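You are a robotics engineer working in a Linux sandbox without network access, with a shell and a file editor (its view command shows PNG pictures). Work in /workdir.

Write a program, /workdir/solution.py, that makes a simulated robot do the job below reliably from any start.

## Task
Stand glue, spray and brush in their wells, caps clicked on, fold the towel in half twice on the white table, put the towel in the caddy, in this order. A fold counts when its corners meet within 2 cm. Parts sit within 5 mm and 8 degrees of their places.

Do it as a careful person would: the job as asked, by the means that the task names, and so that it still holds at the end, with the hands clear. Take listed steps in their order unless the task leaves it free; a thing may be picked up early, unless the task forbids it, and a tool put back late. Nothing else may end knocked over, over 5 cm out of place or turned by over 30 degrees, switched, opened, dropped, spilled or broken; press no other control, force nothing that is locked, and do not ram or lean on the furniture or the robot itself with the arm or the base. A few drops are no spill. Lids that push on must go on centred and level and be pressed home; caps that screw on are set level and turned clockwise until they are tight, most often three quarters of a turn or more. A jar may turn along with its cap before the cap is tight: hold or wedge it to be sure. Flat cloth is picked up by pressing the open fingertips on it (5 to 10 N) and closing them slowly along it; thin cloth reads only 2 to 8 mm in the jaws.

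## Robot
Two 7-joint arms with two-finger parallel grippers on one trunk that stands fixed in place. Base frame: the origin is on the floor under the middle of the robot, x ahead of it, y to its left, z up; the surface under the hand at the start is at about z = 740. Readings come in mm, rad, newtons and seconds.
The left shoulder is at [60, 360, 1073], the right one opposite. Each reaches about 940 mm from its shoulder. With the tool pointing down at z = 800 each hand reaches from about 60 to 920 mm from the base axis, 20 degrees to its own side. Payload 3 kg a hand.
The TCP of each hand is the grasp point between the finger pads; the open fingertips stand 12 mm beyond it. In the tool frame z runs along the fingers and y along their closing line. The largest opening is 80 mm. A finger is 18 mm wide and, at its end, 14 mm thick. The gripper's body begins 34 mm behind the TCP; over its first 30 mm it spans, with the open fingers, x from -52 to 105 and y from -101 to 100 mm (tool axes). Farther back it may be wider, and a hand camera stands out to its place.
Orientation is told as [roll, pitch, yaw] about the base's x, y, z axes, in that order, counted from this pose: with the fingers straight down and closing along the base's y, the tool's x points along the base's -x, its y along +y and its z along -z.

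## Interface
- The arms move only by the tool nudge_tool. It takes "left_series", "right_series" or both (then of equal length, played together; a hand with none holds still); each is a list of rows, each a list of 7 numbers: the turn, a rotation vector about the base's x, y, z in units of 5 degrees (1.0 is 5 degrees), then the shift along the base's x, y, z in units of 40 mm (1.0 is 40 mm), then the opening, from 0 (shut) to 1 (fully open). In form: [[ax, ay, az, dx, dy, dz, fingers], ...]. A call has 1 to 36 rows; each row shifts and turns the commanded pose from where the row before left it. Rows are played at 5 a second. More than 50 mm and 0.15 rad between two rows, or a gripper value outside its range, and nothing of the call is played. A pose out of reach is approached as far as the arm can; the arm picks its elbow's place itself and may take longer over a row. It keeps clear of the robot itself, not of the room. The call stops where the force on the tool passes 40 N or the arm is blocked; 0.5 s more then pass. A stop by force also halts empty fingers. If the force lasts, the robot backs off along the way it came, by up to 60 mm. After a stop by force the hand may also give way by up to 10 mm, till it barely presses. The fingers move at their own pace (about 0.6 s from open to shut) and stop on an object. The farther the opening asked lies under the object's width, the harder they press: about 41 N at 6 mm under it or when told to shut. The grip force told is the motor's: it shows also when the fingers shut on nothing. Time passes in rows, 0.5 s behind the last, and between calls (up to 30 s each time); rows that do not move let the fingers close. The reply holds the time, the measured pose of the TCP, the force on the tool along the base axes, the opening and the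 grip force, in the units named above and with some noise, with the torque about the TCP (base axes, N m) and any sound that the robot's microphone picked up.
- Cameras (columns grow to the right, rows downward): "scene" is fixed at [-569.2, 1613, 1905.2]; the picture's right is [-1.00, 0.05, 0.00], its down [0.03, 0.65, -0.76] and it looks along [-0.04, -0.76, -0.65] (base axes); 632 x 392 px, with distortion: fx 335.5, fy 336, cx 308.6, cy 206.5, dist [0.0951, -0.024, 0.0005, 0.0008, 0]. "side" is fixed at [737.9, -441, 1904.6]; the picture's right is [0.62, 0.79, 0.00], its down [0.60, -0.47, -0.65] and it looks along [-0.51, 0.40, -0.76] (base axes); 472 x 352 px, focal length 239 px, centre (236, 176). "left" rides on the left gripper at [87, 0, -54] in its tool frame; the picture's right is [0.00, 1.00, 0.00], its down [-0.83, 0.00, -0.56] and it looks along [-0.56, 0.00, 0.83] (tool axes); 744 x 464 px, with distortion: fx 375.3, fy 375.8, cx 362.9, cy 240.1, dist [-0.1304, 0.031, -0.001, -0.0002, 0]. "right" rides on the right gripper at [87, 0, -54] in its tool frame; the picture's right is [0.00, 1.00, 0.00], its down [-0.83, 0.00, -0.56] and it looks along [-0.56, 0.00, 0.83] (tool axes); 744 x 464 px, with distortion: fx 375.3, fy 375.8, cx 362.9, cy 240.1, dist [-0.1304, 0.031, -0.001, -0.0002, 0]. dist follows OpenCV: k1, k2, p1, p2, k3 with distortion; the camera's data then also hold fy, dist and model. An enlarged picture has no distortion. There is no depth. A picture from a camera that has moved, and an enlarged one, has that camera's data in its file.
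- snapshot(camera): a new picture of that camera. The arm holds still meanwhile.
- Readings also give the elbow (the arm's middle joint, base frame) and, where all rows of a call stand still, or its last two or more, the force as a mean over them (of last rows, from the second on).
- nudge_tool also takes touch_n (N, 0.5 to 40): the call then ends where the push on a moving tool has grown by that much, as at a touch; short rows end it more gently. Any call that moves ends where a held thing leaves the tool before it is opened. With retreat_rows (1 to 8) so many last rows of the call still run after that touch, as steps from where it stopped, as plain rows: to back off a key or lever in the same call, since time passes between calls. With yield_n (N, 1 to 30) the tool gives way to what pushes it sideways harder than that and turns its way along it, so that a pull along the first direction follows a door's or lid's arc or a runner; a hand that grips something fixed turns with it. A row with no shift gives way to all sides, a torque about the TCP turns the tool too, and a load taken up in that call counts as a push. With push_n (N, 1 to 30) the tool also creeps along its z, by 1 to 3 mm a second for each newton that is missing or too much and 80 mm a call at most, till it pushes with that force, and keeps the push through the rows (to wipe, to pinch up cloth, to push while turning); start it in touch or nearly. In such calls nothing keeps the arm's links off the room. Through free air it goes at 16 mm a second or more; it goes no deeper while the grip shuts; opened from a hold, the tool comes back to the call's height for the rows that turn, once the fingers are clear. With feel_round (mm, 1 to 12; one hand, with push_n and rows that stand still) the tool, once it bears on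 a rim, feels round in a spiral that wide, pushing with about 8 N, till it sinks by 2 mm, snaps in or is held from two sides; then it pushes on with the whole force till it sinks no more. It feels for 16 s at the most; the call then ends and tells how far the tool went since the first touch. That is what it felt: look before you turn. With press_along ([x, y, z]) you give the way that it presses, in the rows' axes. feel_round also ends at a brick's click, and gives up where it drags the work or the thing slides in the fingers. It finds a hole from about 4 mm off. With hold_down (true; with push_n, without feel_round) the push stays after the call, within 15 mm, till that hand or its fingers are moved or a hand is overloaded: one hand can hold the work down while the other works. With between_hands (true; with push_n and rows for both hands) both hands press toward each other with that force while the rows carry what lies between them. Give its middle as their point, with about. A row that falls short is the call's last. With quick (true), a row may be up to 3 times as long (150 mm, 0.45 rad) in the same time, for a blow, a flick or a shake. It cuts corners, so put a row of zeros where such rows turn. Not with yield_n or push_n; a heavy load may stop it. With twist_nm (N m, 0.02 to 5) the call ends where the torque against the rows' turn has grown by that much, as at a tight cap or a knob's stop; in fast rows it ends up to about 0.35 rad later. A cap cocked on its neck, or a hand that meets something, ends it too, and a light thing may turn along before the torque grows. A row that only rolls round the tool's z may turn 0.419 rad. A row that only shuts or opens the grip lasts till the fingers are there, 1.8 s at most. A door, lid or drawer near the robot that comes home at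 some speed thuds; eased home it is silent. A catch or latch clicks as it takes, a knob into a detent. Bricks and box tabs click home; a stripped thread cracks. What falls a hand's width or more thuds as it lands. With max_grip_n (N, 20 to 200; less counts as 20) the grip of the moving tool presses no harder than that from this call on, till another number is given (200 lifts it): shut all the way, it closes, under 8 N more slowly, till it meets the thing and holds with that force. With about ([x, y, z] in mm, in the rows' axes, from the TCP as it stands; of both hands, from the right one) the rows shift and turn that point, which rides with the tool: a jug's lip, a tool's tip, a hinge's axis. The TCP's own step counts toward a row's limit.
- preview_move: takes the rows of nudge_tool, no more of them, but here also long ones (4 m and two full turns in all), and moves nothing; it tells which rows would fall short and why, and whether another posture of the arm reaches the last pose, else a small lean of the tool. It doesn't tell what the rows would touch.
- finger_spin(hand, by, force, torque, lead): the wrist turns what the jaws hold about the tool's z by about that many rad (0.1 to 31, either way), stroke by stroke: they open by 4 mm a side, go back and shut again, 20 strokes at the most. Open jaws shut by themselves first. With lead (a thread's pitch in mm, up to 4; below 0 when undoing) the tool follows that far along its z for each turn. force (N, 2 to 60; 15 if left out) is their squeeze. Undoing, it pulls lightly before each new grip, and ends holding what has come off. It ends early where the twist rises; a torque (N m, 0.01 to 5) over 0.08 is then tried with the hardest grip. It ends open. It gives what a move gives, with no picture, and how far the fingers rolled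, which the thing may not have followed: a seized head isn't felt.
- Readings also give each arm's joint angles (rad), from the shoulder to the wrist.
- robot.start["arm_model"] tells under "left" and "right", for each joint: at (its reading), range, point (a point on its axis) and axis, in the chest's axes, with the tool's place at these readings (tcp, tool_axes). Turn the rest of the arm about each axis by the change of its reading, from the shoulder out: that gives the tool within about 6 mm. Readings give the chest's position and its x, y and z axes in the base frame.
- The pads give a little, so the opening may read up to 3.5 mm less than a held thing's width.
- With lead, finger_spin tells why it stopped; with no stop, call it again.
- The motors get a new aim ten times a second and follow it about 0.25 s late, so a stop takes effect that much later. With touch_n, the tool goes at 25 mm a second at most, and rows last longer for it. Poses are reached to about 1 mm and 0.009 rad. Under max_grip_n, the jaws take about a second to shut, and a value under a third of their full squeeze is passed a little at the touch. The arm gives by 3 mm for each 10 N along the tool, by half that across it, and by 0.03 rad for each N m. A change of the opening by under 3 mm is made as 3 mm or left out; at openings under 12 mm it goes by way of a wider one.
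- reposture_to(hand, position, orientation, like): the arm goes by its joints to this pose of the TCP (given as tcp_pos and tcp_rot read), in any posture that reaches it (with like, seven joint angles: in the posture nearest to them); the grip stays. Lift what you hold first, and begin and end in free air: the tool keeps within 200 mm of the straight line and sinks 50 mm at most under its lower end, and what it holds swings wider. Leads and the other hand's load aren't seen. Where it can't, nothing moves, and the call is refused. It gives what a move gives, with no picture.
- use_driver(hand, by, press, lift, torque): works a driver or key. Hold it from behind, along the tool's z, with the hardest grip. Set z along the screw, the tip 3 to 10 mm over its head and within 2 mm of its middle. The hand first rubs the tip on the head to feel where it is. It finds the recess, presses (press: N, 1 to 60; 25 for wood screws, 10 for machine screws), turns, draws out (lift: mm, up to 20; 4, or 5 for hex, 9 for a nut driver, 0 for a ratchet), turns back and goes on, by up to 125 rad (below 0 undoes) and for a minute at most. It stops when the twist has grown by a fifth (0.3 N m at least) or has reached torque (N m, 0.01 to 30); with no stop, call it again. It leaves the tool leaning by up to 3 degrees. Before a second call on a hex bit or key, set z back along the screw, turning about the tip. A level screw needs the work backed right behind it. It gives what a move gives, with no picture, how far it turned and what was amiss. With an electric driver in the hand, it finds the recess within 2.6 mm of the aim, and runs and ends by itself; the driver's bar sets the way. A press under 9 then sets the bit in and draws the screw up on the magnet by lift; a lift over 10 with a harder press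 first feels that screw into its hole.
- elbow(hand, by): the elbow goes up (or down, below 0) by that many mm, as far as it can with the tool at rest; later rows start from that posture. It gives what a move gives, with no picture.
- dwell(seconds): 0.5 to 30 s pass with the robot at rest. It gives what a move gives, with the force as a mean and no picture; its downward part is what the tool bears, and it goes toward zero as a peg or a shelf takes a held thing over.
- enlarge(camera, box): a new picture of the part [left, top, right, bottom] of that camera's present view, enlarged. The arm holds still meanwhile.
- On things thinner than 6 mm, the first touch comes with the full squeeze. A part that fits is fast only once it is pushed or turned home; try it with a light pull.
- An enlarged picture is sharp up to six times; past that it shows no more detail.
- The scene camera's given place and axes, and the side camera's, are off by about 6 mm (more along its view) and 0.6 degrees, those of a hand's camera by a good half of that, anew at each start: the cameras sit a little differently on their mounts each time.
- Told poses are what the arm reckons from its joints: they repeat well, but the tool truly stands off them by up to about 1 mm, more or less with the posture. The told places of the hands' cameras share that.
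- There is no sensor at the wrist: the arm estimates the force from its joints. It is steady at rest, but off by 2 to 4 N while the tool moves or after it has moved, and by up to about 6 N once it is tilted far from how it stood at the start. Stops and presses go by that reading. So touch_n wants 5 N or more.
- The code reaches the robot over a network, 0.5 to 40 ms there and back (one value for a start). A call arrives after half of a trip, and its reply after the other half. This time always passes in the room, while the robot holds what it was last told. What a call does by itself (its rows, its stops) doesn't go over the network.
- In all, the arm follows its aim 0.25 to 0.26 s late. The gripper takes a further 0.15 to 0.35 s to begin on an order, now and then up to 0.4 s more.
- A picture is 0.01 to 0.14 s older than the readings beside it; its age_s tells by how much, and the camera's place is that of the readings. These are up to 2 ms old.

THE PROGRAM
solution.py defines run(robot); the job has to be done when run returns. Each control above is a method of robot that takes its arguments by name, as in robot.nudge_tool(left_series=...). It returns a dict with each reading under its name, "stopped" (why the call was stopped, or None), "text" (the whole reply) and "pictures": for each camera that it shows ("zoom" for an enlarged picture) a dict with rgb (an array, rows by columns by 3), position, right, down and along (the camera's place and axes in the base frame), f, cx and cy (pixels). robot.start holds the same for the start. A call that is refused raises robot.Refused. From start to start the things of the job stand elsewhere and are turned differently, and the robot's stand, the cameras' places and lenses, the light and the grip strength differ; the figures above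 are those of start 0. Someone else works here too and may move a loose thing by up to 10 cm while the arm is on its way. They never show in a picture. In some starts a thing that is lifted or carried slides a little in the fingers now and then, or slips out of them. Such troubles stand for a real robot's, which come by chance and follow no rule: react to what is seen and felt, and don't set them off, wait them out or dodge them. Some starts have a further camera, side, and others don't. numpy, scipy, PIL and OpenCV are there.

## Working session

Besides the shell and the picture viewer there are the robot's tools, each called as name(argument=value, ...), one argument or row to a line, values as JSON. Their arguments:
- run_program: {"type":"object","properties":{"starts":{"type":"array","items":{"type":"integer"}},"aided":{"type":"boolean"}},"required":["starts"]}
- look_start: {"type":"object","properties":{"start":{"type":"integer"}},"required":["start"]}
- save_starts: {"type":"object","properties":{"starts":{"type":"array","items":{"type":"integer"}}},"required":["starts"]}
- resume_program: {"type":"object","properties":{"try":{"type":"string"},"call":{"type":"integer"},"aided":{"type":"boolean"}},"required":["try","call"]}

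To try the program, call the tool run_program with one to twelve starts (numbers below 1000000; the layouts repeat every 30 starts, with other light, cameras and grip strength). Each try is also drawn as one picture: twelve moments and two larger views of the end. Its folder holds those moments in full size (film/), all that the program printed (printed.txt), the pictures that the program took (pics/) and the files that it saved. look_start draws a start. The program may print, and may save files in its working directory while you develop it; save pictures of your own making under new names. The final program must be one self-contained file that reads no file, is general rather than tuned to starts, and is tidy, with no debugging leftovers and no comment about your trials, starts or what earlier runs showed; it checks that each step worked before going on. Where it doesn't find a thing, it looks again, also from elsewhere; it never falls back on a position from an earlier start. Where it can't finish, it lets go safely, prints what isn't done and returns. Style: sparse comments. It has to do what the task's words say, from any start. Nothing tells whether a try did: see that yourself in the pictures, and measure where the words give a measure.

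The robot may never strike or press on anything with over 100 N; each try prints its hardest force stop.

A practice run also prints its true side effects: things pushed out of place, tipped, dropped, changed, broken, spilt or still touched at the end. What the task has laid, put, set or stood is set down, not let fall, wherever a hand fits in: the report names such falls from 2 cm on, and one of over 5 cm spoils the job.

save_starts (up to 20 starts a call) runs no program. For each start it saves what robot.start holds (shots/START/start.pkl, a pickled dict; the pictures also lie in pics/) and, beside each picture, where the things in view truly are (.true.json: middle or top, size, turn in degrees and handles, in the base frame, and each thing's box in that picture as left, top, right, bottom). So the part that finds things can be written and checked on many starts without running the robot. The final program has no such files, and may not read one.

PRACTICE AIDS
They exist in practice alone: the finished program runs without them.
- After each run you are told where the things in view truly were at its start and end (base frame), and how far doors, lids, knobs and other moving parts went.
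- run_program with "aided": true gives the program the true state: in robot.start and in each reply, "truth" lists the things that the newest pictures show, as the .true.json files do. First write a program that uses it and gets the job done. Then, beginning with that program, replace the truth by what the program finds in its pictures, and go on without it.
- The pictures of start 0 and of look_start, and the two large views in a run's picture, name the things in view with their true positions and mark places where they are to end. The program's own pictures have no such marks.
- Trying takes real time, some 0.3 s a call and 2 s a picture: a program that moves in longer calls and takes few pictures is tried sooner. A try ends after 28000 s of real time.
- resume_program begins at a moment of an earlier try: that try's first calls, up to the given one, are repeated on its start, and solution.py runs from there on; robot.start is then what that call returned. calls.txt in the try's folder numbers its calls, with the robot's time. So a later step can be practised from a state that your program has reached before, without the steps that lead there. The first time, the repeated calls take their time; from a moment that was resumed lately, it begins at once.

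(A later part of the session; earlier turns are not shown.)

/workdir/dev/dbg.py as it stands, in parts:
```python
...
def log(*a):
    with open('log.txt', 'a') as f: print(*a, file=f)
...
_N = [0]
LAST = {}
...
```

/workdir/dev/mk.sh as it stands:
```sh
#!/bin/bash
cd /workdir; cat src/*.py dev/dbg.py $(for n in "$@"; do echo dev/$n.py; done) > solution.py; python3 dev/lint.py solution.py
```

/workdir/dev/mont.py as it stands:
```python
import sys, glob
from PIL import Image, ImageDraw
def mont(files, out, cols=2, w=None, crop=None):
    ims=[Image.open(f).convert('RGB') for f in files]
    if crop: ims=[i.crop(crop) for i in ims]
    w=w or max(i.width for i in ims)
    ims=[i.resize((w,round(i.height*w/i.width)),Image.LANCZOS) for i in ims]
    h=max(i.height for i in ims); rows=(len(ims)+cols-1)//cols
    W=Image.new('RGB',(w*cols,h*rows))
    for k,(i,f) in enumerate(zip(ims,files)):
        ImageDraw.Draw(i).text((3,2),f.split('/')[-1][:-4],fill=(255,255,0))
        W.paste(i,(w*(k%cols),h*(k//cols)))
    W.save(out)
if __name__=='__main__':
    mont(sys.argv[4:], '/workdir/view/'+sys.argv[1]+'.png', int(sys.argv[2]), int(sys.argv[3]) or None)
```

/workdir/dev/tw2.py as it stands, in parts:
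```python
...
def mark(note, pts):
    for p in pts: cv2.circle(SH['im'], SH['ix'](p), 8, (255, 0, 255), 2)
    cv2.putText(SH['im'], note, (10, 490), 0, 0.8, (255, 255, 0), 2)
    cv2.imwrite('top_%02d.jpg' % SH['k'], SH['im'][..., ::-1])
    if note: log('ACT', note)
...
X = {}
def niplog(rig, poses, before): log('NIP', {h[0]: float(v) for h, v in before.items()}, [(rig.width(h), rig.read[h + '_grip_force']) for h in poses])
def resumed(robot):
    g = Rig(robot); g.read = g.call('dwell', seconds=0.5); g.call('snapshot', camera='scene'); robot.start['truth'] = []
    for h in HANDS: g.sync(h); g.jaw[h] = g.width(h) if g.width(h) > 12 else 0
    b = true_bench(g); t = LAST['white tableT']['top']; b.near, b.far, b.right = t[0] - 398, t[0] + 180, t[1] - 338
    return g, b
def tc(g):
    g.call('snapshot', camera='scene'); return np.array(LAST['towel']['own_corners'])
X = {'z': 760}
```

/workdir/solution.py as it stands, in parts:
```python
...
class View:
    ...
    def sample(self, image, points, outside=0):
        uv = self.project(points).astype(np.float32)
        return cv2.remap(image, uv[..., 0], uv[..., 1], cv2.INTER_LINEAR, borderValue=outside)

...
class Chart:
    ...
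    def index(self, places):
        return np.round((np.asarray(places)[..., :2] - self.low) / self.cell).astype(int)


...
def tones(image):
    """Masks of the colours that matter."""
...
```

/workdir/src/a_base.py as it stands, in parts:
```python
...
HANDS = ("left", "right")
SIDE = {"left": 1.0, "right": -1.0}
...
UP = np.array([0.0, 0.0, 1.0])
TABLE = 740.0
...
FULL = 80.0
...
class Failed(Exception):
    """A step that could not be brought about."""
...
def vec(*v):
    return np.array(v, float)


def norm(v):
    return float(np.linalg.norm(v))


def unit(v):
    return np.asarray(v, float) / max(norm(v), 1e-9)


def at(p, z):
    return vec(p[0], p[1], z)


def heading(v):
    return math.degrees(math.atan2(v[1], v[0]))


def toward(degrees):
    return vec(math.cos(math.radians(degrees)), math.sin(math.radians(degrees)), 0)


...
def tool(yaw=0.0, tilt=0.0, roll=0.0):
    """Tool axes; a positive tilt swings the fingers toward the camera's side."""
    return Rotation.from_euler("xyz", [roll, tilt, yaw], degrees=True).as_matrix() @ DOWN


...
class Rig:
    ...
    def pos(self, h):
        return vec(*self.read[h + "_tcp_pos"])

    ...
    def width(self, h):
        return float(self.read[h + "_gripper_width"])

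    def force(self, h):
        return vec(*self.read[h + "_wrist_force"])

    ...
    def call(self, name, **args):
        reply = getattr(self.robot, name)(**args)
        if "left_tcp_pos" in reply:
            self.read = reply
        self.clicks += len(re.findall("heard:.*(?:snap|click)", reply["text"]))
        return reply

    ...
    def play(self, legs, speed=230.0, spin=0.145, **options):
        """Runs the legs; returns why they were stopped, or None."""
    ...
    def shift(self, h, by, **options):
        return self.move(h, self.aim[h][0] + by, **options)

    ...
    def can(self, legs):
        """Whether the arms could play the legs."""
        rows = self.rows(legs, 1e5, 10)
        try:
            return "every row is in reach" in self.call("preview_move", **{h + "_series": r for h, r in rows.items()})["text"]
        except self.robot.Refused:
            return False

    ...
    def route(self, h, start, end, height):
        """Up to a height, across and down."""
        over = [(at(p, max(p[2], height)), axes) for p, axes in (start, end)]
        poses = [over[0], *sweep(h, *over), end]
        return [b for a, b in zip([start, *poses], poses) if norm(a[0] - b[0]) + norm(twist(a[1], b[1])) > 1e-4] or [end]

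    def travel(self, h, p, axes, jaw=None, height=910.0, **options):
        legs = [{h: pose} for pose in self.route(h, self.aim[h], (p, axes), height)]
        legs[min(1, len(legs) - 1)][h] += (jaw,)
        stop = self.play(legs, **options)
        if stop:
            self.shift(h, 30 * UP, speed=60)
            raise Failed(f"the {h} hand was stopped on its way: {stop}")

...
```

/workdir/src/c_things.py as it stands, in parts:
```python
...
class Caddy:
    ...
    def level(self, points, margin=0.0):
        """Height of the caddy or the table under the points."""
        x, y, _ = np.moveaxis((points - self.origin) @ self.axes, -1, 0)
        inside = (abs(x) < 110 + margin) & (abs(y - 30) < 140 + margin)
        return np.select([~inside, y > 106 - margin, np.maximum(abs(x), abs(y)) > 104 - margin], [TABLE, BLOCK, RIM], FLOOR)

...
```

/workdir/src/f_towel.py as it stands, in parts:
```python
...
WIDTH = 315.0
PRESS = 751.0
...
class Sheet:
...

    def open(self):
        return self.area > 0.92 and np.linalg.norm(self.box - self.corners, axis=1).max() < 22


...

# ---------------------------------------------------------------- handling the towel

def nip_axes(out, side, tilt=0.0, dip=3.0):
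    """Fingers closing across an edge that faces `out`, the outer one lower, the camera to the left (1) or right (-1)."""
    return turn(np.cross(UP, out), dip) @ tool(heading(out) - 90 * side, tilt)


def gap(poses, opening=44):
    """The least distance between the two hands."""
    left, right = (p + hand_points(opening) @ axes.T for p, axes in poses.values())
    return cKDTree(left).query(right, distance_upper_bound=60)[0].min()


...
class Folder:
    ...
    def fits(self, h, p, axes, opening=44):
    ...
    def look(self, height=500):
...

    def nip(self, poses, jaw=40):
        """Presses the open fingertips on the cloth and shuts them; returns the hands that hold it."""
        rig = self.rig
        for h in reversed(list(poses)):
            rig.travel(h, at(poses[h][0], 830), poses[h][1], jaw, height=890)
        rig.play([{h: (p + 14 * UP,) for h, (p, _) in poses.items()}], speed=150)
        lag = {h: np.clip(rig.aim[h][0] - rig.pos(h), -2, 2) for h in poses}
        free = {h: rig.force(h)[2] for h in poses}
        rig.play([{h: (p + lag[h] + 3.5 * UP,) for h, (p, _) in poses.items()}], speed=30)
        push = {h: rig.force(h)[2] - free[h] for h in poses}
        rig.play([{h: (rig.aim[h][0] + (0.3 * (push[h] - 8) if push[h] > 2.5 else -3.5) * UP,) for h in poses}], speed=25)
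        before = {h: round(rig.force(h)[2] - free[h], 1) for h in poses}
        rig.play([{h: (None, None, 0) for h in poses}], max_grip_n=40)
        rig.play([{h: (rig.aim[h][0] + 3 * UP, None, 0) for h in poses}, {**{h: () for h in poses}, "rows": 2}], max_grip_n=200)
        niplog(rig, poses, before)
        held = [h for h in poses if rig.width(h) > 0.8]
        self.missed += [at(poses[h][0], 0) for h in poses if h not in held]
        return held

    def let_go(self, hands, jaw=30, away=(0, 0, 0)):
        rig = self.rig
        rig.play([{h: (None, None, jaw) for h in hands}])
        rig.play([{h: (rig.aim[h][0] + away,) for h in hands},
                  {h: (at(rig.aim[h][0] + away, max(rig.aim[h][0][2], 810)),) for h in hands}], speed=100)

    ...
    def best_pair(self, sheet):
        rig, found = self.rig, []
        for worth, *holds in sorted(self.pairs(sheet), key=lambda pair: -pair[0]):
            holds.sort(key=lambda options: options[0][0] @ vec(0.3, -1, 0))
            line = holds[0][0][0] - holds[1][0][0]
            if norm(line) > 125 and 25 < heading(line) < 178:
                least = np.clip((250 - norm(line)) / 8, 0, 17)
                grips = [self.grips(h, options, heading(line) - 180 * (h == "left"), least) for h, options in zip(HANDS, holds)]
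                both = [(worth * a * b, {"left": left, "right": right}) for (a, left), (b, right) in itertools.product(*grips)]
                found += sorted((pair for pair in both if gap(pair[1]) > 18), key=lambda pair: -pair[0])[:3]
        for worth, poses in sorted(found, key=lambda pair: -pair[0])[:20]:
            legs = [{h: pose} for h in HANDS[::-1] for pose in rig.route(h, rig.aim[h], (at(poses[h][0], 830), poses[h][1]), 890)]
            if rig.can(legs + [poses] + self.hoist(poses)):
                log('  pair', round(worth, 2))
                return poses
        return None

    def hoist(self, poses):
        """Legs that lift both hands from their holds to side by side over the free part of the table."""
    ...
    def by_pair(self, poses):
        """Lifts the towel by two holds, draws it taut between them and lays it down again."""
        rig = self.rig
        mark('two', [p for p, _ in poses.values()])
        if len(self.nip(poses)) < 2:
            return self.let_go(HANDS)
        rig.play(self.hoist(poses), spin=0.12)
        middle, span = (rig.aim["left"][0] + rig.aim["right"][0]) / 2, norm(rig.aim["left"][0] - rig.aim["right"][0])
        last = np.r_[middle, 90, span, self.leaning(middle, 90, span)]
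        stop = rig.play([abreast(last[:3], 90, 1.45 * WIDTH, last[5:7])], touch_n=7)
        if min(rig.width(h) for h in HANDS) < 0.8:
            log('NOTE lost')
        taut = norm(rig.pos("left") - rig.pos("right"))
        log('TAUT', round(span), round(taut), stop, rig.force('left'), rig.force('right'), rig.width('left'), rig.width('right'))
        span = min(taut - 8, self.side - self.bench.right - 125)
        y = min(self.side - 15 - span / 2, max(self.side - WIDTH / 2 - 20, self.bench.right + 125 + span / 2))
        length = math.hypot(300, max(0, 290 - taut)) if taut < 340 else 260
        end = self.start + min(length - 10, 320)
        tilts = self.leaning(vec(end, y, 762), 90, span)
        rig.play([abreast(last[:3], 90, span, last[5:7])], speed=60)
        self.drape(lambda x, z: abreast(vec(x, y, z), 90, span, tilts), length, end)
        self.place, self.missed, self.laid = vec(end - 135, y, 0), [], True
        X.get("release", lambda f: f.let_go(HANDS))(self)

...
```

```bash
cd /workdir; cat > src/g_fold.py <<'E'


    # ------------------------------------------------------------ folding

    def fold(self, sheet, layers):
        """Lays the far end on the near end."""
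        rig, P = self.rig, X['fold'][layers]
        far, near = sheet.ends()
        out, across = unit(np.subtract(*(np.add(*end.values()) for end in (far, near)))), unit(far["left"] - far["right"])
        edge = unit(np.cross(across, UP))
        along = {h: -SIDE[h] * P['along'] for h in HANDS}
        poses = {}
        for h in HANDS:
            tilt = P['tilt'][h]
            poses[h] = (at(far[h] + along[h] * across - P['inset'] * edge, PRESS + P['dz'] - 0.1 * tilt), nip_axes(edge, -SIDE[h], tilt, P['dip']))
        mark('fold', [p for p, _ in poses.values()]); c0 = tc(rig)
        if len(self.nip(poses, P['jaw'])) < 2:
            return self.let_go(HANDS)
        foldlog(rig, 'nipped', c0)
        first = {h: rig.aim[h][0] for h in HANDS}
        line = unit(near["left"] - near["right"])
        span = norm(at(first["left"] - first["right"], 0))
        last = {h: (near["left"] + near["right"]) / 2 + SIDE[h] * span / 2 * line + P['short'] * out for h in HANDS}
        arc = [(0.04, 778), (0.15, 812), (0.32, 845), (0.5, 855), (0.68, 845), (0.85, 812), (0.95, P['z'] + 14), (1, P['z'])]
        rig.play([{h: (at(first[h] + f * (last[h] - first[h]), z),) for h in HANDS} for f, z in arc], speed=P['speed'])
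        foldlog(rig, 'end', c0)
        rig.play([{h: (None, None, P['open']) for h in HANDS}])
        foldlog(rig, 'open', c0)
        rig.play([{h: (rig.aim[h][0] - P['fwd'] * out + P['up'] * UP,) for h in HANDS}, {h: (at(rig.aim[h][0] - P['fwd'] * out, 830),) for h in HANDS}], speed=80)
        foldlog(rig, 'up', c0)
        self.place = (near["left"] + near["right"]) / 2 + 75 * out
E
python3 - <<'E'
p='/workdir/src/f_towel.py'; s=open(p).read()
s=s.replace('''    def open(self):''','''    def squared(self, corner):
        """Where the straight parts of the two sides that lead to a corner would meet."""
        k = np.linalg.norm(self.border - corner, axis=1).argmin()
        lines = [cv2.fitLine(self.border[(k + way * np.arange(22, 110)) % len(self.border), :2].astype(np.float32),
                             cv2.DIST_L1, 0, 0.01, 0.01)[:, 0] for way in (1, -1)]
        along = np.linalg.lstsq(np.c_[lines[0][:2], -lines[1][:2]], lines[1][2:] - lines[0][2:], rcond=None)[0]
        return at(lines[0][2:] + along[0] * lines[0][:2], 0)

    def ends(self):
        """The far and the near corners, each by the hand on whose side it lies."""
        corners = sorted(map(self.squared, self.corners), key=lambda p: -p[0])
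        return [dict(zip(HANDS, sorted(pair, key=lambda p: -p[1]))) for pair in (corners[:2], corners[2:])]

    def open(self):''')
open(p,'w').write(s)
E
cat >> dev/tw2.py <<'E'
def foldlog(rig, note, c0, pics=True):
    if c0 is None: return
    if pics and X.get('pics'):
        for h in HANDS:
            v = rig.look(h); cv2.imwrite('pic_%03d_%s.png' % (_N[0], note), v.rgb[60:, 100:640, ::-1])
    c = tc(rig); o = np.argsort(-c0[:, 0]); far = sorted(o[:2], key=lambda k: -c0[k, 1]); near = sorted(o[2:], key=lambda k: -c0[k, 1])
    I = lambda v: np.round(v).astype(int).tolist()
    log('FOLD', note, 'far-tcp', [I(c[k] - rig.pos(h)) for k, h in zip(far, HANDS)], 'near moved', [I(c[k] - c0[k]) for k in near], 'gap', [I(c[a] - c[b]) for a, b in zip(far, near)], 'w', [rig.width(h) for h in HANDS])
X['fold'] = {1: dict(along=18, inset=12, dz=0, dip=1, jaw=40, tilt=dict(left=0, right=0), short=25, z=770, speed=150, open=36, fwd=25, up=0)}
E
cat > dev/e29.py <<'E'
def run(robot):
    g, b = resumed(robot); f = Folder(b); f.place = tc(g).mean(0); X['pics'] = True
    f.fold(f.look(), 1); f.look(400)
E
bash dev/mk.sh tw2 e29
```

```text
(no output)
```

resume_program(
  try="037_start19",
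  call=112,
  aided=true,
)

```text
start 19: the program crashed; ended at 216 s after 39 calls; force stops 0; side effects: none; picture: runs/040_start19/film.png
truly, at the start (base frame, mm): glue stick middle [444.0, 283.0, 786.0], turned 163.0 degrees; bed spray middle [561.0, 248.0, 792.0], turned 163.0 degrees; nozzle brush middle [538.0, 378.0, 752.0], turned -107.0 degrees; glue cap middle [578.0, 305.0, 757.0], turned 163.0 degrees; spray cap middle [462.0, 340.0, 760.0], turned 163.0 degrees; towel middle [439.0, -152.0, 771.0], its own corners [[402.0, -170.0, 741.0], [477.0, -245.0, 746.0], [393.0, -159.0, 780.0], [476.0, -50.0, 741.0]], 18% lying open; white table top [646.0, -233.0, 740.0], turned -90.0 degrees; caddy top [520.0, 318.0, 744.0], turned 163.0 degrees; caddy middle [511.0, 289.0, 756.0], turned 163.0 degrees; fan carrier middle [636.0, 589.0, 764.0], turned 0.0 degrees; box leaflet middle [935.0, 107.0, 873.0], turned -90.0 degrees
truly, at the end (base frame, mm): glue stick middle [444.0, 283.0, 786.0], turned 163.0 degrees; bed spray middle [561.0, 248.0, 792.0], turned 163.0 degrees; nozzle brush middle [538.0, 378.0, 752.0], turned -107.0 degrees; glue cap middle [578.0, 305.0, 757.0], turned 163.0 degrees; spray cap middle [462.0, 340.0, 760.0], turned 163.0 degrees; towel middle [467.0, -179.0, 743.0], its own corners [[405.0, -344.0, 741.0], [391.0, -330.0, 741.0], [390.0, -19.0, 751.0], [388.0, -32.0, 741.0]], 51% lying open; white table top [646.0, -233.0, 740.0], turned -90.0 degrees; caddy top [520.0, 318.0, 744.0], turned 163.0 degrees; caddy middle [511.0, 289.0, 756.0], turned 163.0 degrees; folded teal t-shirt middle [469.0, -687.0, 750.0], turned -91.0 degrees; folded teal t-shirt middle [461.0, -691.0, 771.0],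 turned -89.0 degrees
Traceback (most recent call last):
  File "solution.py", line 1214, in run
    f.fold(f.look(), 1); f.look(400)
                         ~~~~~~^^^^^
  File "solution.py", line 945, in look
    self.stand_by("left")
    ~~~~~~~~~~~~~^^^^^^^^
  File "solution.py", line 942, in stand_by
    self.rig.travel(h, p, tool(-90 * SIDE[h]), FULL, height=930)
    ~~~~~~~~~~~~~~~^^^^^^^^^^^^^^^^^^^^^^^^^^^^^^^^^^^^^^^^^^^^^
  File "solution.py", line 239, in travel
    raise Failed(f"the {h} hand was stopped on its way: {stop}")
<run_path>.Failed: the left hand was stopped on its way: out of reach
```

```bash
cd /workdir; d=runs/040_start19; grep "^FOLD\|^NIP\|SHEET\|own" $d/log.txt; python3 dev/mont.py a 4 450 $d/pic_*.png $d/top*
```

```text
   own [[392, -335, 741], [694, -324, 756], [692, -13, 753], [384, -21, 741]] open 0.99 top 756.0 {}
SHEET 1 area 0.99 [315. 317.] [ 541. -173.] [8. 5. 7. 3.]
NIP {'l': 4.5, 'r': 2.1} [(1.8, 40.9), (1.8, 41.1)]
FOLD nipped far-tcp [[-2, 18, 1], [1, -12, 5]] near moved [[10, -8, 0], [12, -7, 0]] gap [[285, 15, 14], [288, 20, 21]] w [1.8, 1.8]
FOLD end far-tcp [[-1, 18, 2], [1, -12, 5]] near moved [[6, -11, 0], [14, -9, 0]] gap [[16, 14, 32], [13, 18, 37]] w [1.8, 1.8]
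FOLD open far-tcp [[-17, 17, -20], [-13, -4, 1]] near moved [[4, -11, 0], [14, -9, 0]] gap [[2, 13, 10], [-1, 26, 33]] w [35.8, 35.8]
FOLD up far-tcp [[8, 18, -79], [-4, -15, -90]] near moved [[4, -11, 0], [13, -9, 0]] gap [[2, 13, 10], [-14, 14, 0]] w [35.8, 35.8]
```

View /workdir/view/a.png

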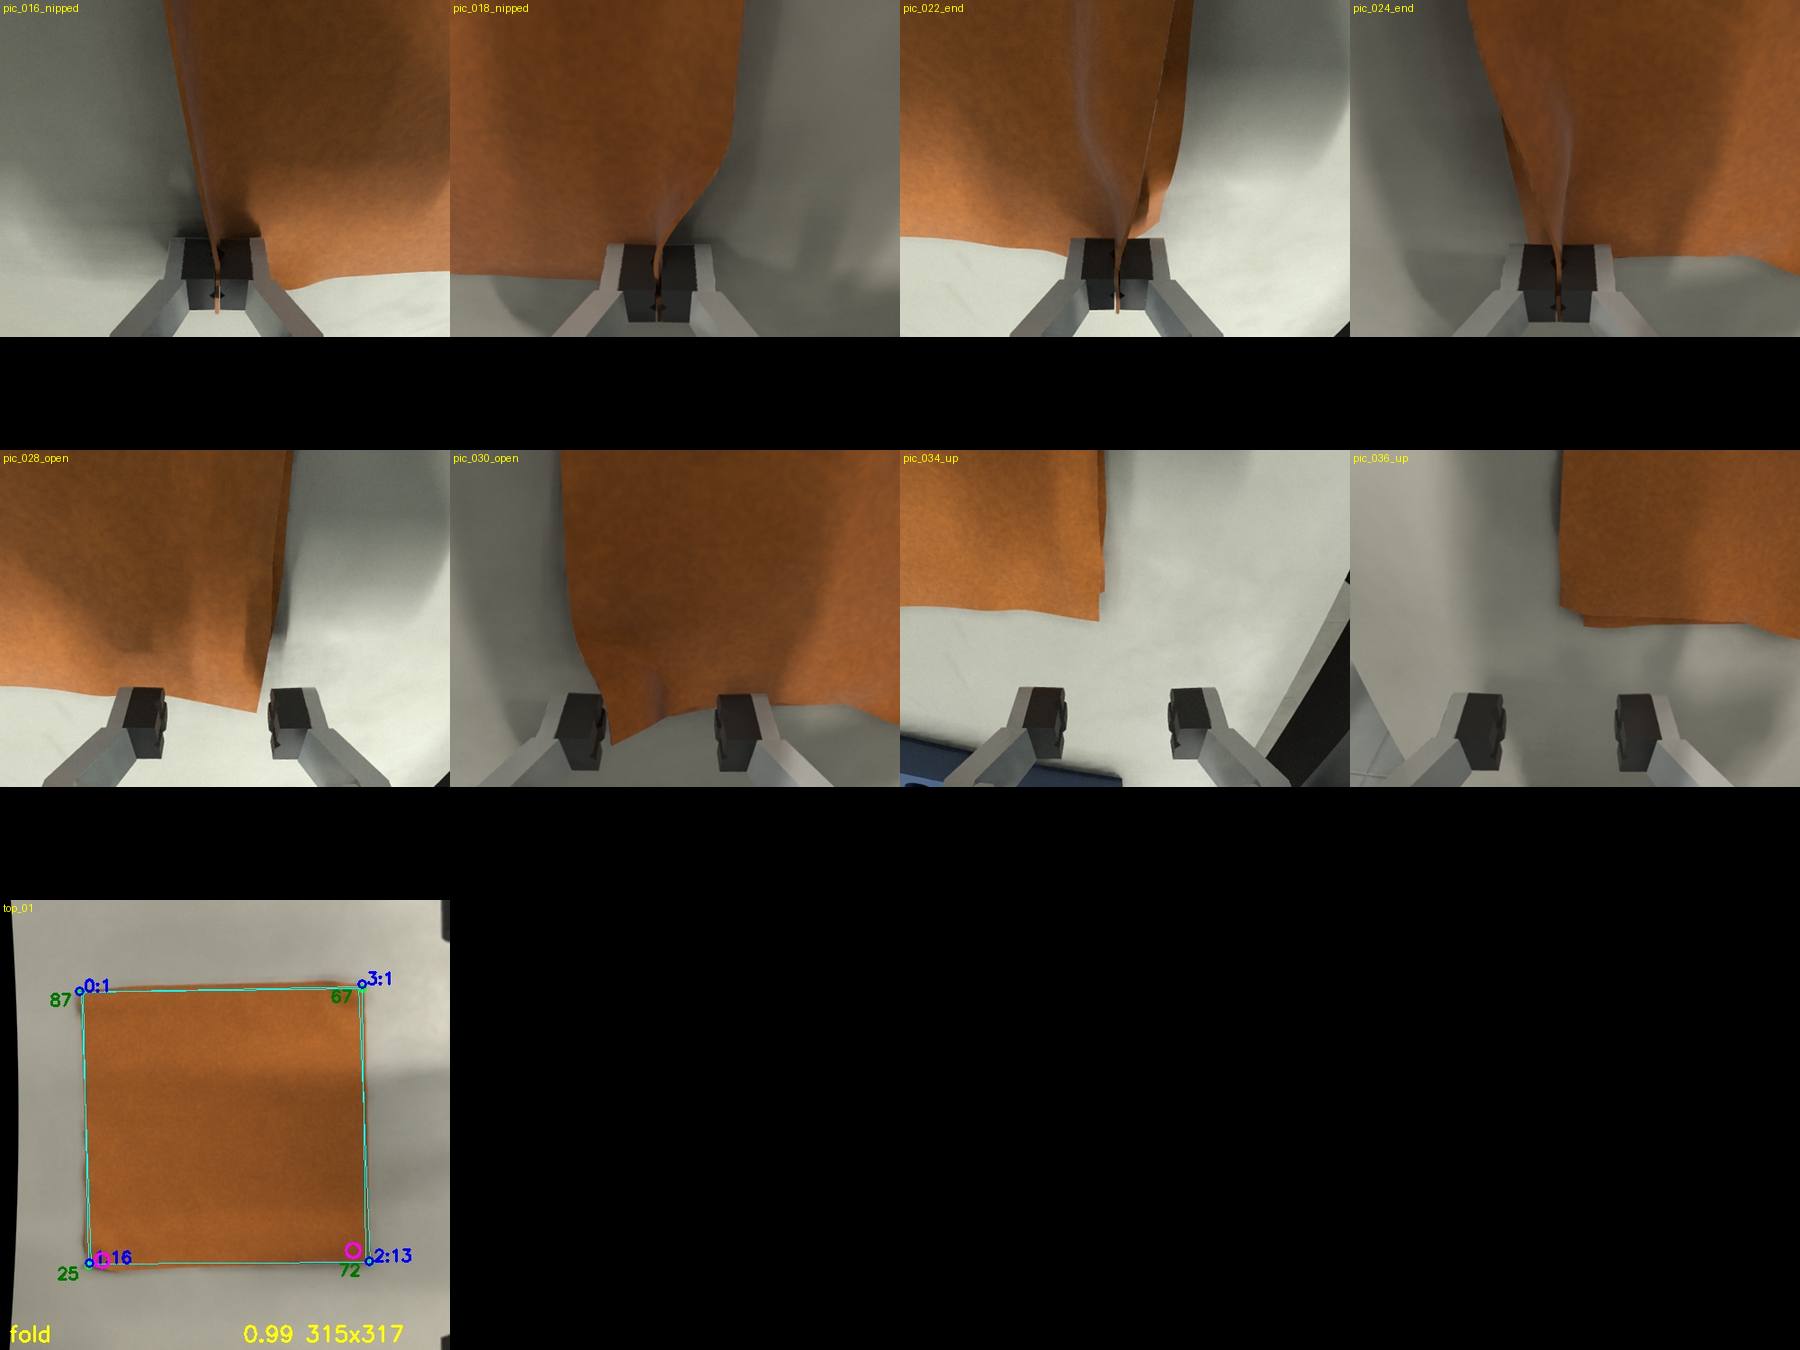

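```bash
cd /workdir; tail -3 runs/040_start19/log.txt | cut -c1-600; grep -h "out of reach" runs/037_*/log.txt | cut -c1-420 | head -8
```

```text
FOLD up far-tcp [[8, 18, -79], [-4, -15, -90]] near moved [[4, -11, 0], [13, -9, 0]] gap [[2, 13, 10], [-14, 14, 0]] w [35.8, 35.8]
#38 nudge_tool w1.7 t214.6 | L [391.4, 21.3, 942.8] r[1, 0, 124] F[-0.6, -1.0, 0.9] w79.9 g0 !! left hand out of reach, approached as far as the arm can: row 8 (row 8: joint 2, 7 at its end (1 is at the shoulder); short by 6.0 mm and 0.07 rad)
#39 nudge_tool w0.7 t215.7 | L [391.1, 21.9, 972.7] r[1, 0, 124] F[0.8, -0.6, 0.0] w35.8 g0
#83 nudge_tool w1.7 t134.1 | L [662.5, -62.7, 768.3] r[-21, 0, -90] F[-1.3, -1.2, 0.5] w30.2 g0 | R [674.4, -350.4, 770.7] r[22, 0, 90] F[2.5, -0.7, -0.4] w30.5 g0 !! left hand out of reach, approached as far as the arm can: row 1 (row 1: the arm is stretched; short by 12.0 mm and 0.0 rad)
#204 nudge_tool w1.7 t335.7 | L [662.0, -65.6, 767.7] r[-20, 1, -90] F[-0.5, -0.6, -0.6] w30.2 g0 | R [674.2, -347.6, 769.8] r[22, 0, 90] F[2.4, -0.1, 0.6] w30.0 g0 !! left hand out of reach, approached as far as the arm can: row 1 (row 1: joint 3 at its end (1 is at the shoulder); short by 11.0 mm and 0.0 rad)
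#82 nudge_tool w2.0 t139.4 | L [698.6, -119.5, 758.8] r[0, 0, -89] F[-0.2, -0.1, 0.0] w29.8 g0 | R [702.6, -383.6, 759.1] r[0, 0, 90] F[1.4, 0.4, -0.8] w30.6 g0 !! left hand out of reach, approached as far as the arm can: row 3 (row 3: the arm is stretched; short by 5.0 mm and 0.0 rad)
#99 nudge_tool w2.3 t172.5 | L [663.1, -114.7, 767.1] r[-11, 0, -90] F[1.0, -0.4, 1.0] w2.7 g29 | R [662.6, -390.3, 768.3] r[14, 0, 90] F[0.3, -0.1, 0.2] w2.5 g29 !! left hand out of reach, approached as far as the arm can: row 2 (row 2: the arm is stretched; short by 0.0 mm and 0.052 rad)
#103 nudge_tool w1.0 t174.4 | L [663.1, -114.7, 767.2] r[-11, 0, -90] F[1.6, -0.4, 0.8] w29.6 g0 | R [674.9, -389.6, 770.1] r[14, 0, 90] F[-0.5, -0.8, -0.8] w30.4 g0 !! left hand out of reach, approached as far as the arm can: row 1 (row 1: the arm is stretched; short by 12.0 mm and 0.0 rad)
#220 nudge_tool w3.5 t365.8 | L [660.9, -112.4, 768.4] r[-13, 0, -90] F[0.4, -1.0, 0.9] w2.5 g28 | R [662.8, -390.2, 767.2] r[22, 0, 90] F[0.1, -0.7, -0.6] w2.5 g28 !! left hand out of reach, approached as far as the arm can: row 3 (row 3: the arm is stretched; short by 1.0 mm and 0.122 rad)
#224 nudge_tool w1.8 t367.9 | L [661.4, -112.0, 768.5] r[-13, 0, -90] F[-0.7, -0.7, 1.0] w29.4 g0 | R [674.9, -390.1, 769.8] r[22, 0, 90] F[-0.7, -1.0, 1.2] w30.6 g0 !! left hand out of reach, approached as far as the arm can: row 1 (row 1: the arm is stretched; short by 12.0 mm and 0.0 rad)
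#123 nudge_tool w1.9 t202.9 | L [675.8, -29.1, 768.9] r[-22, 1, -90] F[-0.8, -1.2, 1.7] w30.2 g0 | R [687.2, -305.9, 773.0] r[22, 0, 90] F[-1.5, -0.6, -0.5] w30.4 g0 !! left hand out of reach, approached as far as the arm can: row 2 (row 2: the arm is stretched; short by 13.0 mm and 0.0 rad)
```

```bash
cd /workdir; python3 - <<'E'
p='/workdir/src/f_towel.py'; s=open(p).read()
i=s.index('    def ends(self):'); j=s.index('    def open(self):')
s=s[:i]+'''    def ends(self, way):
        """The far and the near corners along a way, each by the hand on whose side it lies."""
        corners = sorted(map(self.squared, self.corners), key=lambda p: -p @ way)
        return [dict(zip(HANDS, sorted(pair, key=lambda p: p @ np.cross(way, UP)))) for pair in (corners[:2], corners[2:])]

    def lengthwise(self):
        way = unit(max((self.box[k] - self.box[1] for k in (0, 2)), key=norm))
        return way * np.sign(way @ vec(1, -0.5, 0))

'''+s[j:]
i=s.index('    def nip(self, poses'); j=s.index('    def let_go')
s=s[:i]+'''    def press(self, poses, jaw):
        """Sets the open fingertips on the cloth with about 8 N."""
        rig = self.rig
        for h in reversed(list(poses)):
            rig.travel(h, at(poses[h][0], 830), poses[h][1], jaw, height=890)
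        rig.play([{h: (p + 14 * UP,) for h, (p, _) in poses.items()}], speed=150)
        lag = {h: np.clip(rig.aim[h][0] - rig.pos(h), -2, 2) for h in poses}
        free = {h: rig.force(h)[2] for h in poses}
        rig.play([{h: (p + lag[h] + 3.5 * UP,) for h, (p, _) in poses.items()}], speed=30)
        push = {h: rig.force(h)[2] - free[h] for h in poses}
        rig.play([{h: (rig.aim[h][0] + (0.3 * (push[h] - 8) if push[h] > 4.5 else -3.5) * UP,) for h in poses}], speed=25)
        X['before'] = {h: round(rig.force(h)[2] - free[h], 1) for h in poses}

    def nip(self, poses, jaw=40):
        """Pinches the cloth up; returns whether every hand holds it."""
        rig = self.rig
        self.press(poses, jaw)
        rig.play([{h: (None, None, 0) for h in poses}], max_grip_n=40)
        rig.play([{h: (rig.aim[h][0] + 3 * UP, None, 0) for h in poses}, {**{h: () for h in poses}, "rows": 2}], max_grip_n=200)
        niplog(rig, poses, X['before'])
        self.missed += [at(poses[h][0], 0) for h in poses if not self.holding([h])]
        return self.holding(poses)

    def holding(self, hands):
        return all(self.rig.width(h) > 0.8 for h in hands)

'''+s[j:]
s=s.replace("if len(self.nip(poses)) < 2:","if not self.nip(poses):")
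open(p,'w').write(s)
E
cat > src/g_fold.py <<'E'

    # ------------------------------------------------------------ folding

    def on_edge(self, corners, inset, tilts, layers):
        """Both hands across the edge between two corners, that far behind it as seen along the fold."""
        P = X['fold'][layers]
        across = unit(corners["left"] - corners["right"])
        out = np.cross(across, UP)
        return {h: (at(corners[h] - P['along'] * SIDE[h] * across - inset * out, PRESS + P['dz'] - 0.1 * tilt),
                    nip_axes(out, SIDE[h], tilt, P['dip'])) for h, tilt in zip(HANDS, tilts)}

    def fold_tilts(self, far, near, layers):
        """The outward leans with which both hands have room at both ends of a fold."""
        for tilts in X['fold'][layers]['tilts']:
            ends = self.on_edge(far, 12, tilts, layers), self.on_edge(near, 0, tilts, layers)
            if all(self.fits(h, *poses[h]) for poses in ends for h in HANDS) and gap(ends[0]) > 15:
                yield tilts

    def arc(self, first, last):
        steps = [(0.04, 778), (0.15, 812), (0.32, 845), (0.5, 855), (0.7, 842), (0.82, 815)]
        return [{h: (at(first[h][0] + f * (last[h][0] - first[h][0]), z),) for h in HANDS} for f, z in steps]

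    def fold(self, sheet, way, layers):
        """Lays the far end on the near end; returns whether that was done."""
        rig, P = self.rig, X['fold'][layers]
        far, near = sheet.ends(way)
        for tilts in self.fold_tilts(far, near, layers):
            first, last = self.on_edge(far, P['inset'], tilts, layers), self.on_edge(near, 0, tilts, layers)
            if rig.can(self.approach(first) + self.arc(first, last) + [last]):
                break
        else:
            log('NOTE no fold plan', far, near)
            return False
        mark('fold', [p for p, _ in first.values()]); c0 = tc(rig); log('TILTS', tilts)
        if not self.nip(first, P['jaw']):
            self.let_go(HANDS)
            return False
        foldlog(rig, 'nipped', c0, layers)
        rig.play(self.arc(first, last), speed=P['speed'])
        foldlog(rig, 'hover', c0, layers)
        out = np.cross(unit(near["left"] - near["right"]), UP)
        seen = {h: find_corner(rig.look(h), near[h], out, SIDE[h], TABLE + 1.5 * layers) for h in HANDS}
        log('SEEN', {h: None if seen[h] is None else (seen[h].round(1), (seen[h] - near[h]).round()) for h in HANDS})
        moved = [seen[h] - near[h] for h in HANDS if seen[h] is not None] or [np.zeros(3)]
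        near = {h: near[h] + moved[0] if seen[h] is None else seen[h] for h in HANDS}
        middle, across = (near["left"] + near["right"]) / 2, unit(near["left"] - near["right"])
        out, span = np.cross(across, UP), norm(at(first["left"][0] - first["right"][0], 0))

        def over(short, z, spread=0, jaw=None):
            return {h: (at(middle + short * out + SIDE[h] * (span / 2 + spread) * across, z - 0.1 * tilt),
                        nip_axes(out, SIDE[h], tilt, 0), jaw) for h, tilt in zip(HANDS, tilts)}

        rig.play([over(P['short'] + 12, P['z'] + 20), over(P['short'], P['z'])], speed=P['slow'])
        foldlog(rig, 'end', c0, layers)
        rig.play([over(P['short'], P['z'], 0, P['open'])])
        foldlog(rig, 'open', c0, layers)
        rig.play([over(P['short'] - P['fwd'], P['z'] + P['up'], P['spread'])], speed=60)
        foldlog(rig, 'swept', c0, layers)
        rig.play([over(P['short'] - P['fwd'], P['pat'], P['spread']) | {"speed": 30}, over(P['short'] - P['fwd'], 830, P['spread'])], speed=100)
        foldlog(rig, 'up', c0, layers)
        self.place = middle + 78 * out
        return True

    def strip_places(self, now):
        """Places and headings at which the strip can be folded again, the handiest first."""
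        options = itertools.product(range(535, 580, 10), range(-380, 0, 15), range(-15, 46, 15))
        for x, y, angle in sorted(options, key=lambda q: abs(q[0] - 545) + abs(q[1] - min(now[1] - 20, -120)) / 2 + abs(q[2])):
            way, across = toward(angle), toward(angle + 90)
            circle = vec(x, y, 0) + 190 * np.array([toward(a) for a in range(0, 360, 10)])
            if (self.bench.caddy.level(circle[2:19]).max() == TABLE and circle[:, 1].min() > self.bench.right
                    and x - 175 > self.bench.near):
                ends = [[{h: vec(x, y, 0) + s * (WIDTH / 2 + 8) * way + (SIDE[h] * 79 + d) * across for h in HANDS} for s in (1, -1)]
                        for d in (-10, 10)]
                if all(any(self.fold_tilts(*pair, 2)) for pair in ends):
                    yield vec(x, y, 0), angle

    def turn_strip(self, sheet):
        """Turns the once folded towel on the table by two fingertips, so that it points away from the robot."""
        rig, middle = self.rig, sheet.box.mean(0)
        goal, angle = next(self.strip_places(middle), (None, None))
        log('TURN', middle.round(), goal, angle)
        if goal is None:
            raise Failed("there is no room for the second fold")
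        yaw = heading(sheet.lengthwise())
        c0 = tc(rig)
        self.press({"right": (at(middle, PRESS + 2), tool(yaw + 90))}, FULL)
        z = rig.aim["right"][0][2]
        rig.play([{"right": (at(goal, z),)}, {"right": (None, tool(angle + 90))}], speed=70, spin=0.08)
        rig.shift("right", 50 * UP, speed=80)
        gaplog(rig, 'turned')
        self.place = goal
E
python3 - <<'E'
p='/workdir/src/f_towel.py'; s=open(p).read()
s=s.replace('''            legs = [{h: pose} for h in HANDS[::-1] for pose in rig.route(h, rig.aim[h], (at(poses[h][0], 830), poses[h][1]), 890)]
            if rig.can(legs + [poses] + self.hoist(poses)):''','''            if rig.can(self.approach(poses) + self.hoist(poses)):''')
s=s.replace('''    def press(self, poses, jaw):''','''    def approach(self, poses):
        rig = self.rig
        return [{h: pose} for h in reversed(list(poses))
                for pose in rig.route(h, rig.aim[h], (at(poses[h][0], 830), poses[h][1]), 890)] + [poses]

    def press(self, poses, jaw):''')
s=s.replace('''# ---------------------------------------------------------------- handling the towel
''','''def find_corner(view, guess, out, side, z):
    """The lower layer's corner near a guess, seen past the hand; the cloth lies toward `out` and inward of it."""
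    across = np.cross(UP, out) * side
    u, v = np.meshgrid(np.arange(-40, 55, 0.5), np.arange(-85, 40, 0.5), indexing="ij")
    points = at(guess, z) + u[..., None] * out + v[..., None] * across
    cloth = view.sample(255 * view.tones["orange"].astype(np.uint8), points) > 127
    cloth = cv2.morphologyEx(cloth.astype(np.uint8), cv2.MORPH_OPEN, np.ones((5, 5))) > 0
    front = np.where(cloth.any(0), u[cloth.argmax(0), 0], np.inf)
    beside = np.where(cloth.any(1), v[0, ::-1][cloth[:, ::-1].argmax(1)], np.inf)
    a = np.median(front[(v[0] > -70) & (v[0] < -25)])
    if not abs(a) < 32:
        return None
    b = np.median(beside[(u[:, 0] > a + 8) & (u[:, 0] < a + 30)])
    if not abs(b) < 32:
        return None
    return guess + np.median(front[(v[0] > b - 45) & (v[0] < b - 8)]) * out + b * across


# ---------------------------------------------------------------- handling the towel
''')
open(p,'w').write(s)
p='/workdir/dev/tw2.py'; s=open(p).read()
i=s.index('def foldlog')
s=s[:i]+'''I = lambda v: np.round(v).astype(int).tolist()
def foldlog(rig, note, c0, layers):
    if c0 is None: return
    if note in X.get('pics', ()):
        for h in HANDS:
            v = rig.look(h); cv2.imwrite('pic_%03d_%s.png' % (_N[0], note), v.rgb[60:, 100:640, ::-1])
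    c = tc(rig); o = np.argsort(-c0[:, 0]); far = sorted(o[:2], key=lambda k: -c0[k, 1]); near = sorted(o[2:], key=lambda k: -c0[k, 1])
    if layers == 1:
        X['top'], X['bot'] = far, near
        log('FOLD1', note, 'far-tcp', [I(c[k] - rig.pos(h)) for k, h in zip(far, HANDS)], 'near', [I(c[k]) for k in near], 'gap', [I(c[a] - c[b]) for a, b in zip(far, near)], 'w', [rig.width(h) for h in HANDS])
    else:
        far = sorted(o[:2], key=lambda k: -c0[k, 2]); near = sorted(o[2:], key=lambda k: c0[k, 2])
        log('FOLD2', note, 'inner,outer-tcp', [I(c[k] - rig.pos('right')) for k in far], 'bottom', I(c[near[0]]), 'rel', [I(c[k] - c[near[0]]) for k in (near[1], *far)], 'w', [rig.width(h) for h in HANDS], spread(c) if note == 'up' else '')
def spread(c):
    d = c[:, None] - c; return 'spread %.0f / %.0f' % (np.linalg.norm(d[..., :2], axis=2).max(), np.linalg.norm(d, axis=2).max())
def gaplog(rig, note):
    c = tc(rig)
    if c is not None and 'top' in X: log('GAP', note, [I(c[a] - c[b]) for a, b in zip(X['top'], X['bot'])])
def tc(g):
    if 'truth' not in g.robot.start: return None
    g.call('snapshot', camera='scene'); return np.array(LAST['towel']['own_corners'])
X['fold'] = {1: dict(along=18, inset=12, dz=0, dip=1, jaw=40, tilts=[(0, 0), (-10, 0), (-20, 0)], short=23, z=766, speed=150, slow=80, open=16, fwd=26, up=0, spread=8, pat=754),
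             2: dict(along=18, inset=10, dz=1, dip=4, jaw=42, tilts=[(-15, -15), (-10, -20), (-20, -10), (-5, -20)], short=30, z=772, speed=150, slow=80, open=20, fwd=30, up=0, spread=8, pat=760)}
'''
open(p,'w').write(s)
E
cat > dev/e29.py <<'E'
def run(robot):
    g, b = resumed(robot); f = Folder(b); f.place = tc(g).mean(0); X['pics'] = ('hover', 'end', 'up')
    f.fold(f.look(), vec(1, 0, 0), 1); f.turn_strip(f.look(400))
    s = f.look(400); X['pics'] = ('nipped', 'hover', 'end', 'up'); f.fold(s, s.lengthwise(), 2); f.look(330)
E
bash dev/mk.sh tw2 e29
```

```text
(no output)
```

resume_program(
  try="037_start19",
  call=112,
  aided=true,
)

```text
start 19: the program crashed; ended at 264 s after 99 calls; force stops 0; side effects: none; picture: runs/041_start19/film.png
truly, at the start (base frame, mm): glue stick middle [444.0, 283.0, 786.0], turned 163.0 degrees; bed spray middle [561.0, 248.0, 792.0], turned 163.0 degrees; nozzle brush middle [538.0, 378.0, 752.0], turned -107.0 degrees; glue cap middle [578.0, 305.0, 757.0], turned 163.0 degrees; spray cap middle [462.0, 340.0, 760.0], turned 163.0 degrees; towel middle [439.0, -152.0, 771.0], its own corners [[402.0, -170.0, 741.0], [477.0, -245.0, 746.0], [393.0, -159.0, 780.0], [476.0, -50.0, 741.0]], 18% lying open; white table top [646.0, -233.0, 740.0], turned -90.0 degrees; caddy top [520.0, 318.0, 744.0], turned 163.0 degrees; caddy middle [511.0, 289.0, 756.0], turned 163.0 degrees; fan carrier middle [636.0, 589.0, 764.0], turned 0.0 degrees; box leaflet middle [935.0, 107.0, 873.0], turned -90.0 degrees
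truly, at the end (base frame, mm): glue stick middle [444.0, 283.0, 786.0], turned 163.0 degrees; bed spray middle [561.0, 248.0, 792.0], turned 163.0 degrees; nozzle brush middle [538.0, 378.0, 752.0], turned -107.0 degrees; glue cap middle [578.0, 305.0, 757.0], turned 163.0 degrees; spray cap middle [462.0, 340.0, 760.0], turned 163.0 degrees; towel middle [476.0, -234.0, 745.0], its own corners [[536.0, -194.0, 751.0], [419.0, -333.0, 752.0], [422.0, -333.0, 741.0], [419.0, -327.0, 741.0]], 26% lying open; white table top [646.0, -233.0, 740.0], turned -90.0 degrees; caddy top [520.0, 318.0, 744.0], turned 163.0 degrees; folded teal t-shirt middle [469.0, -687.0, 750.0], turned -91.0 degrees; folded teal t-shirt middle [461.0, -691.0, 771.0], turned -89.0 degrees
Traceback (most recent call last):
  File "solution.py", line 1322, in run
    s = f.look(400); X['pics'] = ('nipped', 'hover', 'end', 'up'); f.fold(s, s.lengthwise(), 2); f.look(330)
                                                                                                 ~~~~~~^^^^^
  File "solution.py", line 967, in look
    self.stand_by("left")
    ~~~~~~~~~~~~~^^^^^^^^
  File "solution.py", line 964, in stand_by
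    self.rig.travel(h, p, tool(-90 * SIDE[h]), FULL, height=930)
    ~~~~~~~~~~~~~~~^^^^^^^^^^^^^^^^^^^^^^^^^^^^^^^^^^^^^^^^^^^^^
  File "solution.py", line 239, in travel
    raise Failed(f"the {h} hand was stopped on its way: {stop}")
<run_path>.Failed: the left hand was stopped on its way: out of reach
```

```bash
cd /workdir; d=runs/041_start19; grep "^FOLD\|^NIP\|SHEET\|SEEN\|TURN\|GAP\|TILTS\|NOTE\|!!" $d/log.txt | cut -c1-260; python3 dev/mont.py a 6 300 $d/pic_*.png $d/top*
```

```text
SHEET 1 area 0.99 [315. 317.] [ 541. -173.] [8. 5. 7. 2.]
TILTS (0, 0)
NIP {'l': 5.7, 'r': 6.1} [(1.8, 41.4), (1.8, 41.2)]
FOLD1 nipped far-tcp [[-1, 19, 2], [0, -13, 5]] near [[393, -36, 741], [412, -349, 741]] gap [[287, 23, 15], [280, 26, 18]] w [1.8, 1.8]
FOLD1 hover far-tcp [[-1, 18, 2], [0, -12, 5]] near [[391, -38, 741], [413, -349, 741]] gap [[44, 21, 76], [32, 22, 79]] w [1.8, 1.8]
SEEN {'left': (array([389.7, -36.7,   0. ]), array([  8., -19.,   0.])), 'right': (array([ 410.6, -346.5,    0. ]), array([ 20., -12.,   0.]))}
FOLD1 end far-tcp [[-2, 19, 2], [1, -12, 5]] near [[383, -42, 741], [410, -349, 741]] gap [[29, 10, 27], [23, 8, 30]] w [1.8, 1.8]
FOLD1 open far-tcp [[-5, 10, 14], [-3, -4, 10]] near [[386, -40, 741], [411, -349, 741]] gap [[23, -1, 39], [18, 16, 35]] w [15.8, 15.8]
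FOLD1 swept far-tcp [[-8, 5, -6], [-1, -8, -25]] near [[386, -39, 741], [411, -349, 741]] gap [[-6, -1, 19], [-5, 3, 0]] w [15.8, 15.8]
FOLD1 up far-tcp [[-8, 7, -87], [-2, -8, -89]] near [[386, -38, 741], [411, -349, 741]] gap [[-7, 0, 2], [-6, 3, 0]] w [15.8, 15.8]
SHEET 2 area 0.50 [159. 332.] [ 472. -187.] [ 9. 13. 12.  7.]
TURN [ 472. -188.    0.] [ 545. -215.    0.] 15
GAP turned [[2, -6, 5], [-2, -6, 0]]
SHEET 3 area 0.50 [159. 329.] [ 542. -215.] [ 4.  5. 13. 12.]
TILTS (-15, -15)
NIP {'l': 5.4, 'r': 6.8} [(2.3, 39.4), (1.8, 37.6)]
FOLD2 nipped inner,outer-tcp [[15, -5, -16], [3, -16, -8]] bottom [425, -323, 741] rel [[2, -7, 7], [290, 77, 0], [278, 66, 8]] w [2.3, 1.8] 
FOLD2 hover inner,outer-tcp [[96, 117, -72], [2, -15, -8]] bottom [419, -326, 741] rel [[3, -7, 5], [133, 144, 2], [40, 12, 66]] w [2.0, 1.8] 
SEEN {'left': (array([ 380.7, -188.9,    0. ]), array([  9., -12.,   0.])), 'right': (array([ 418.8, -331.9,    0. ]), array([12., -3.,  0.]))}
FOLD2 end inner,outer-tcp [[105, 113, -31], [3, -15, -9]] bottom [419, -326, 741] rel [[2, -7, 5], [130, 130, 2], [28, 2, 24]] w [2.0, 1.8] 
FOLD2 open inner,outer-tcp [[106, 113, -30], [-5, -13, 3]] bottom [419, -327, 741] rel [[3, -6, 6], [131, 131, 3], [20, 5, 36]] w [20.0, 19.8] 
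FOLD2 swept inner,outer-tcp [[123, 129, -24], [2, -10, -21]] bottom [419, -328, 741] rel [[3, -5, 0], [121, 134, 9], [0, -5, 12]] w [20.0, 19.8] 
FOLD2 up inner,outer-tcp [[119, 130, -81], [2, -9, -80]] bottom [419, -327, 741] rel [[3, -6, 0], [117, 133, 10], [0, -6, 11]] w [20.0, 19.8] spread 182 / 182
#96 nudge_tool w0.9 t263.7 | L [382.3, -196.3, 926.7] r[0, -15, -75] F[0.4, -1.3, 0.8] w20.0 g0 !! left hand out of reach, approached as far as the arm can: row 3 (row 3: the arm would meet the other arm; short by 4.0 mm and 0.0 rad)
#97 nudge_tool w0.5 t264.4 | L [382.4, -196.4, 926.5] r[0, -15, -75] F[0.1, -1.0, 1.0] w20.0 g0 !! left hand out of reach, approached as far as the arm can: row 1 (row 1: the arm would meet the other arm; short by 10.0 mm and 0.0 rad)
```

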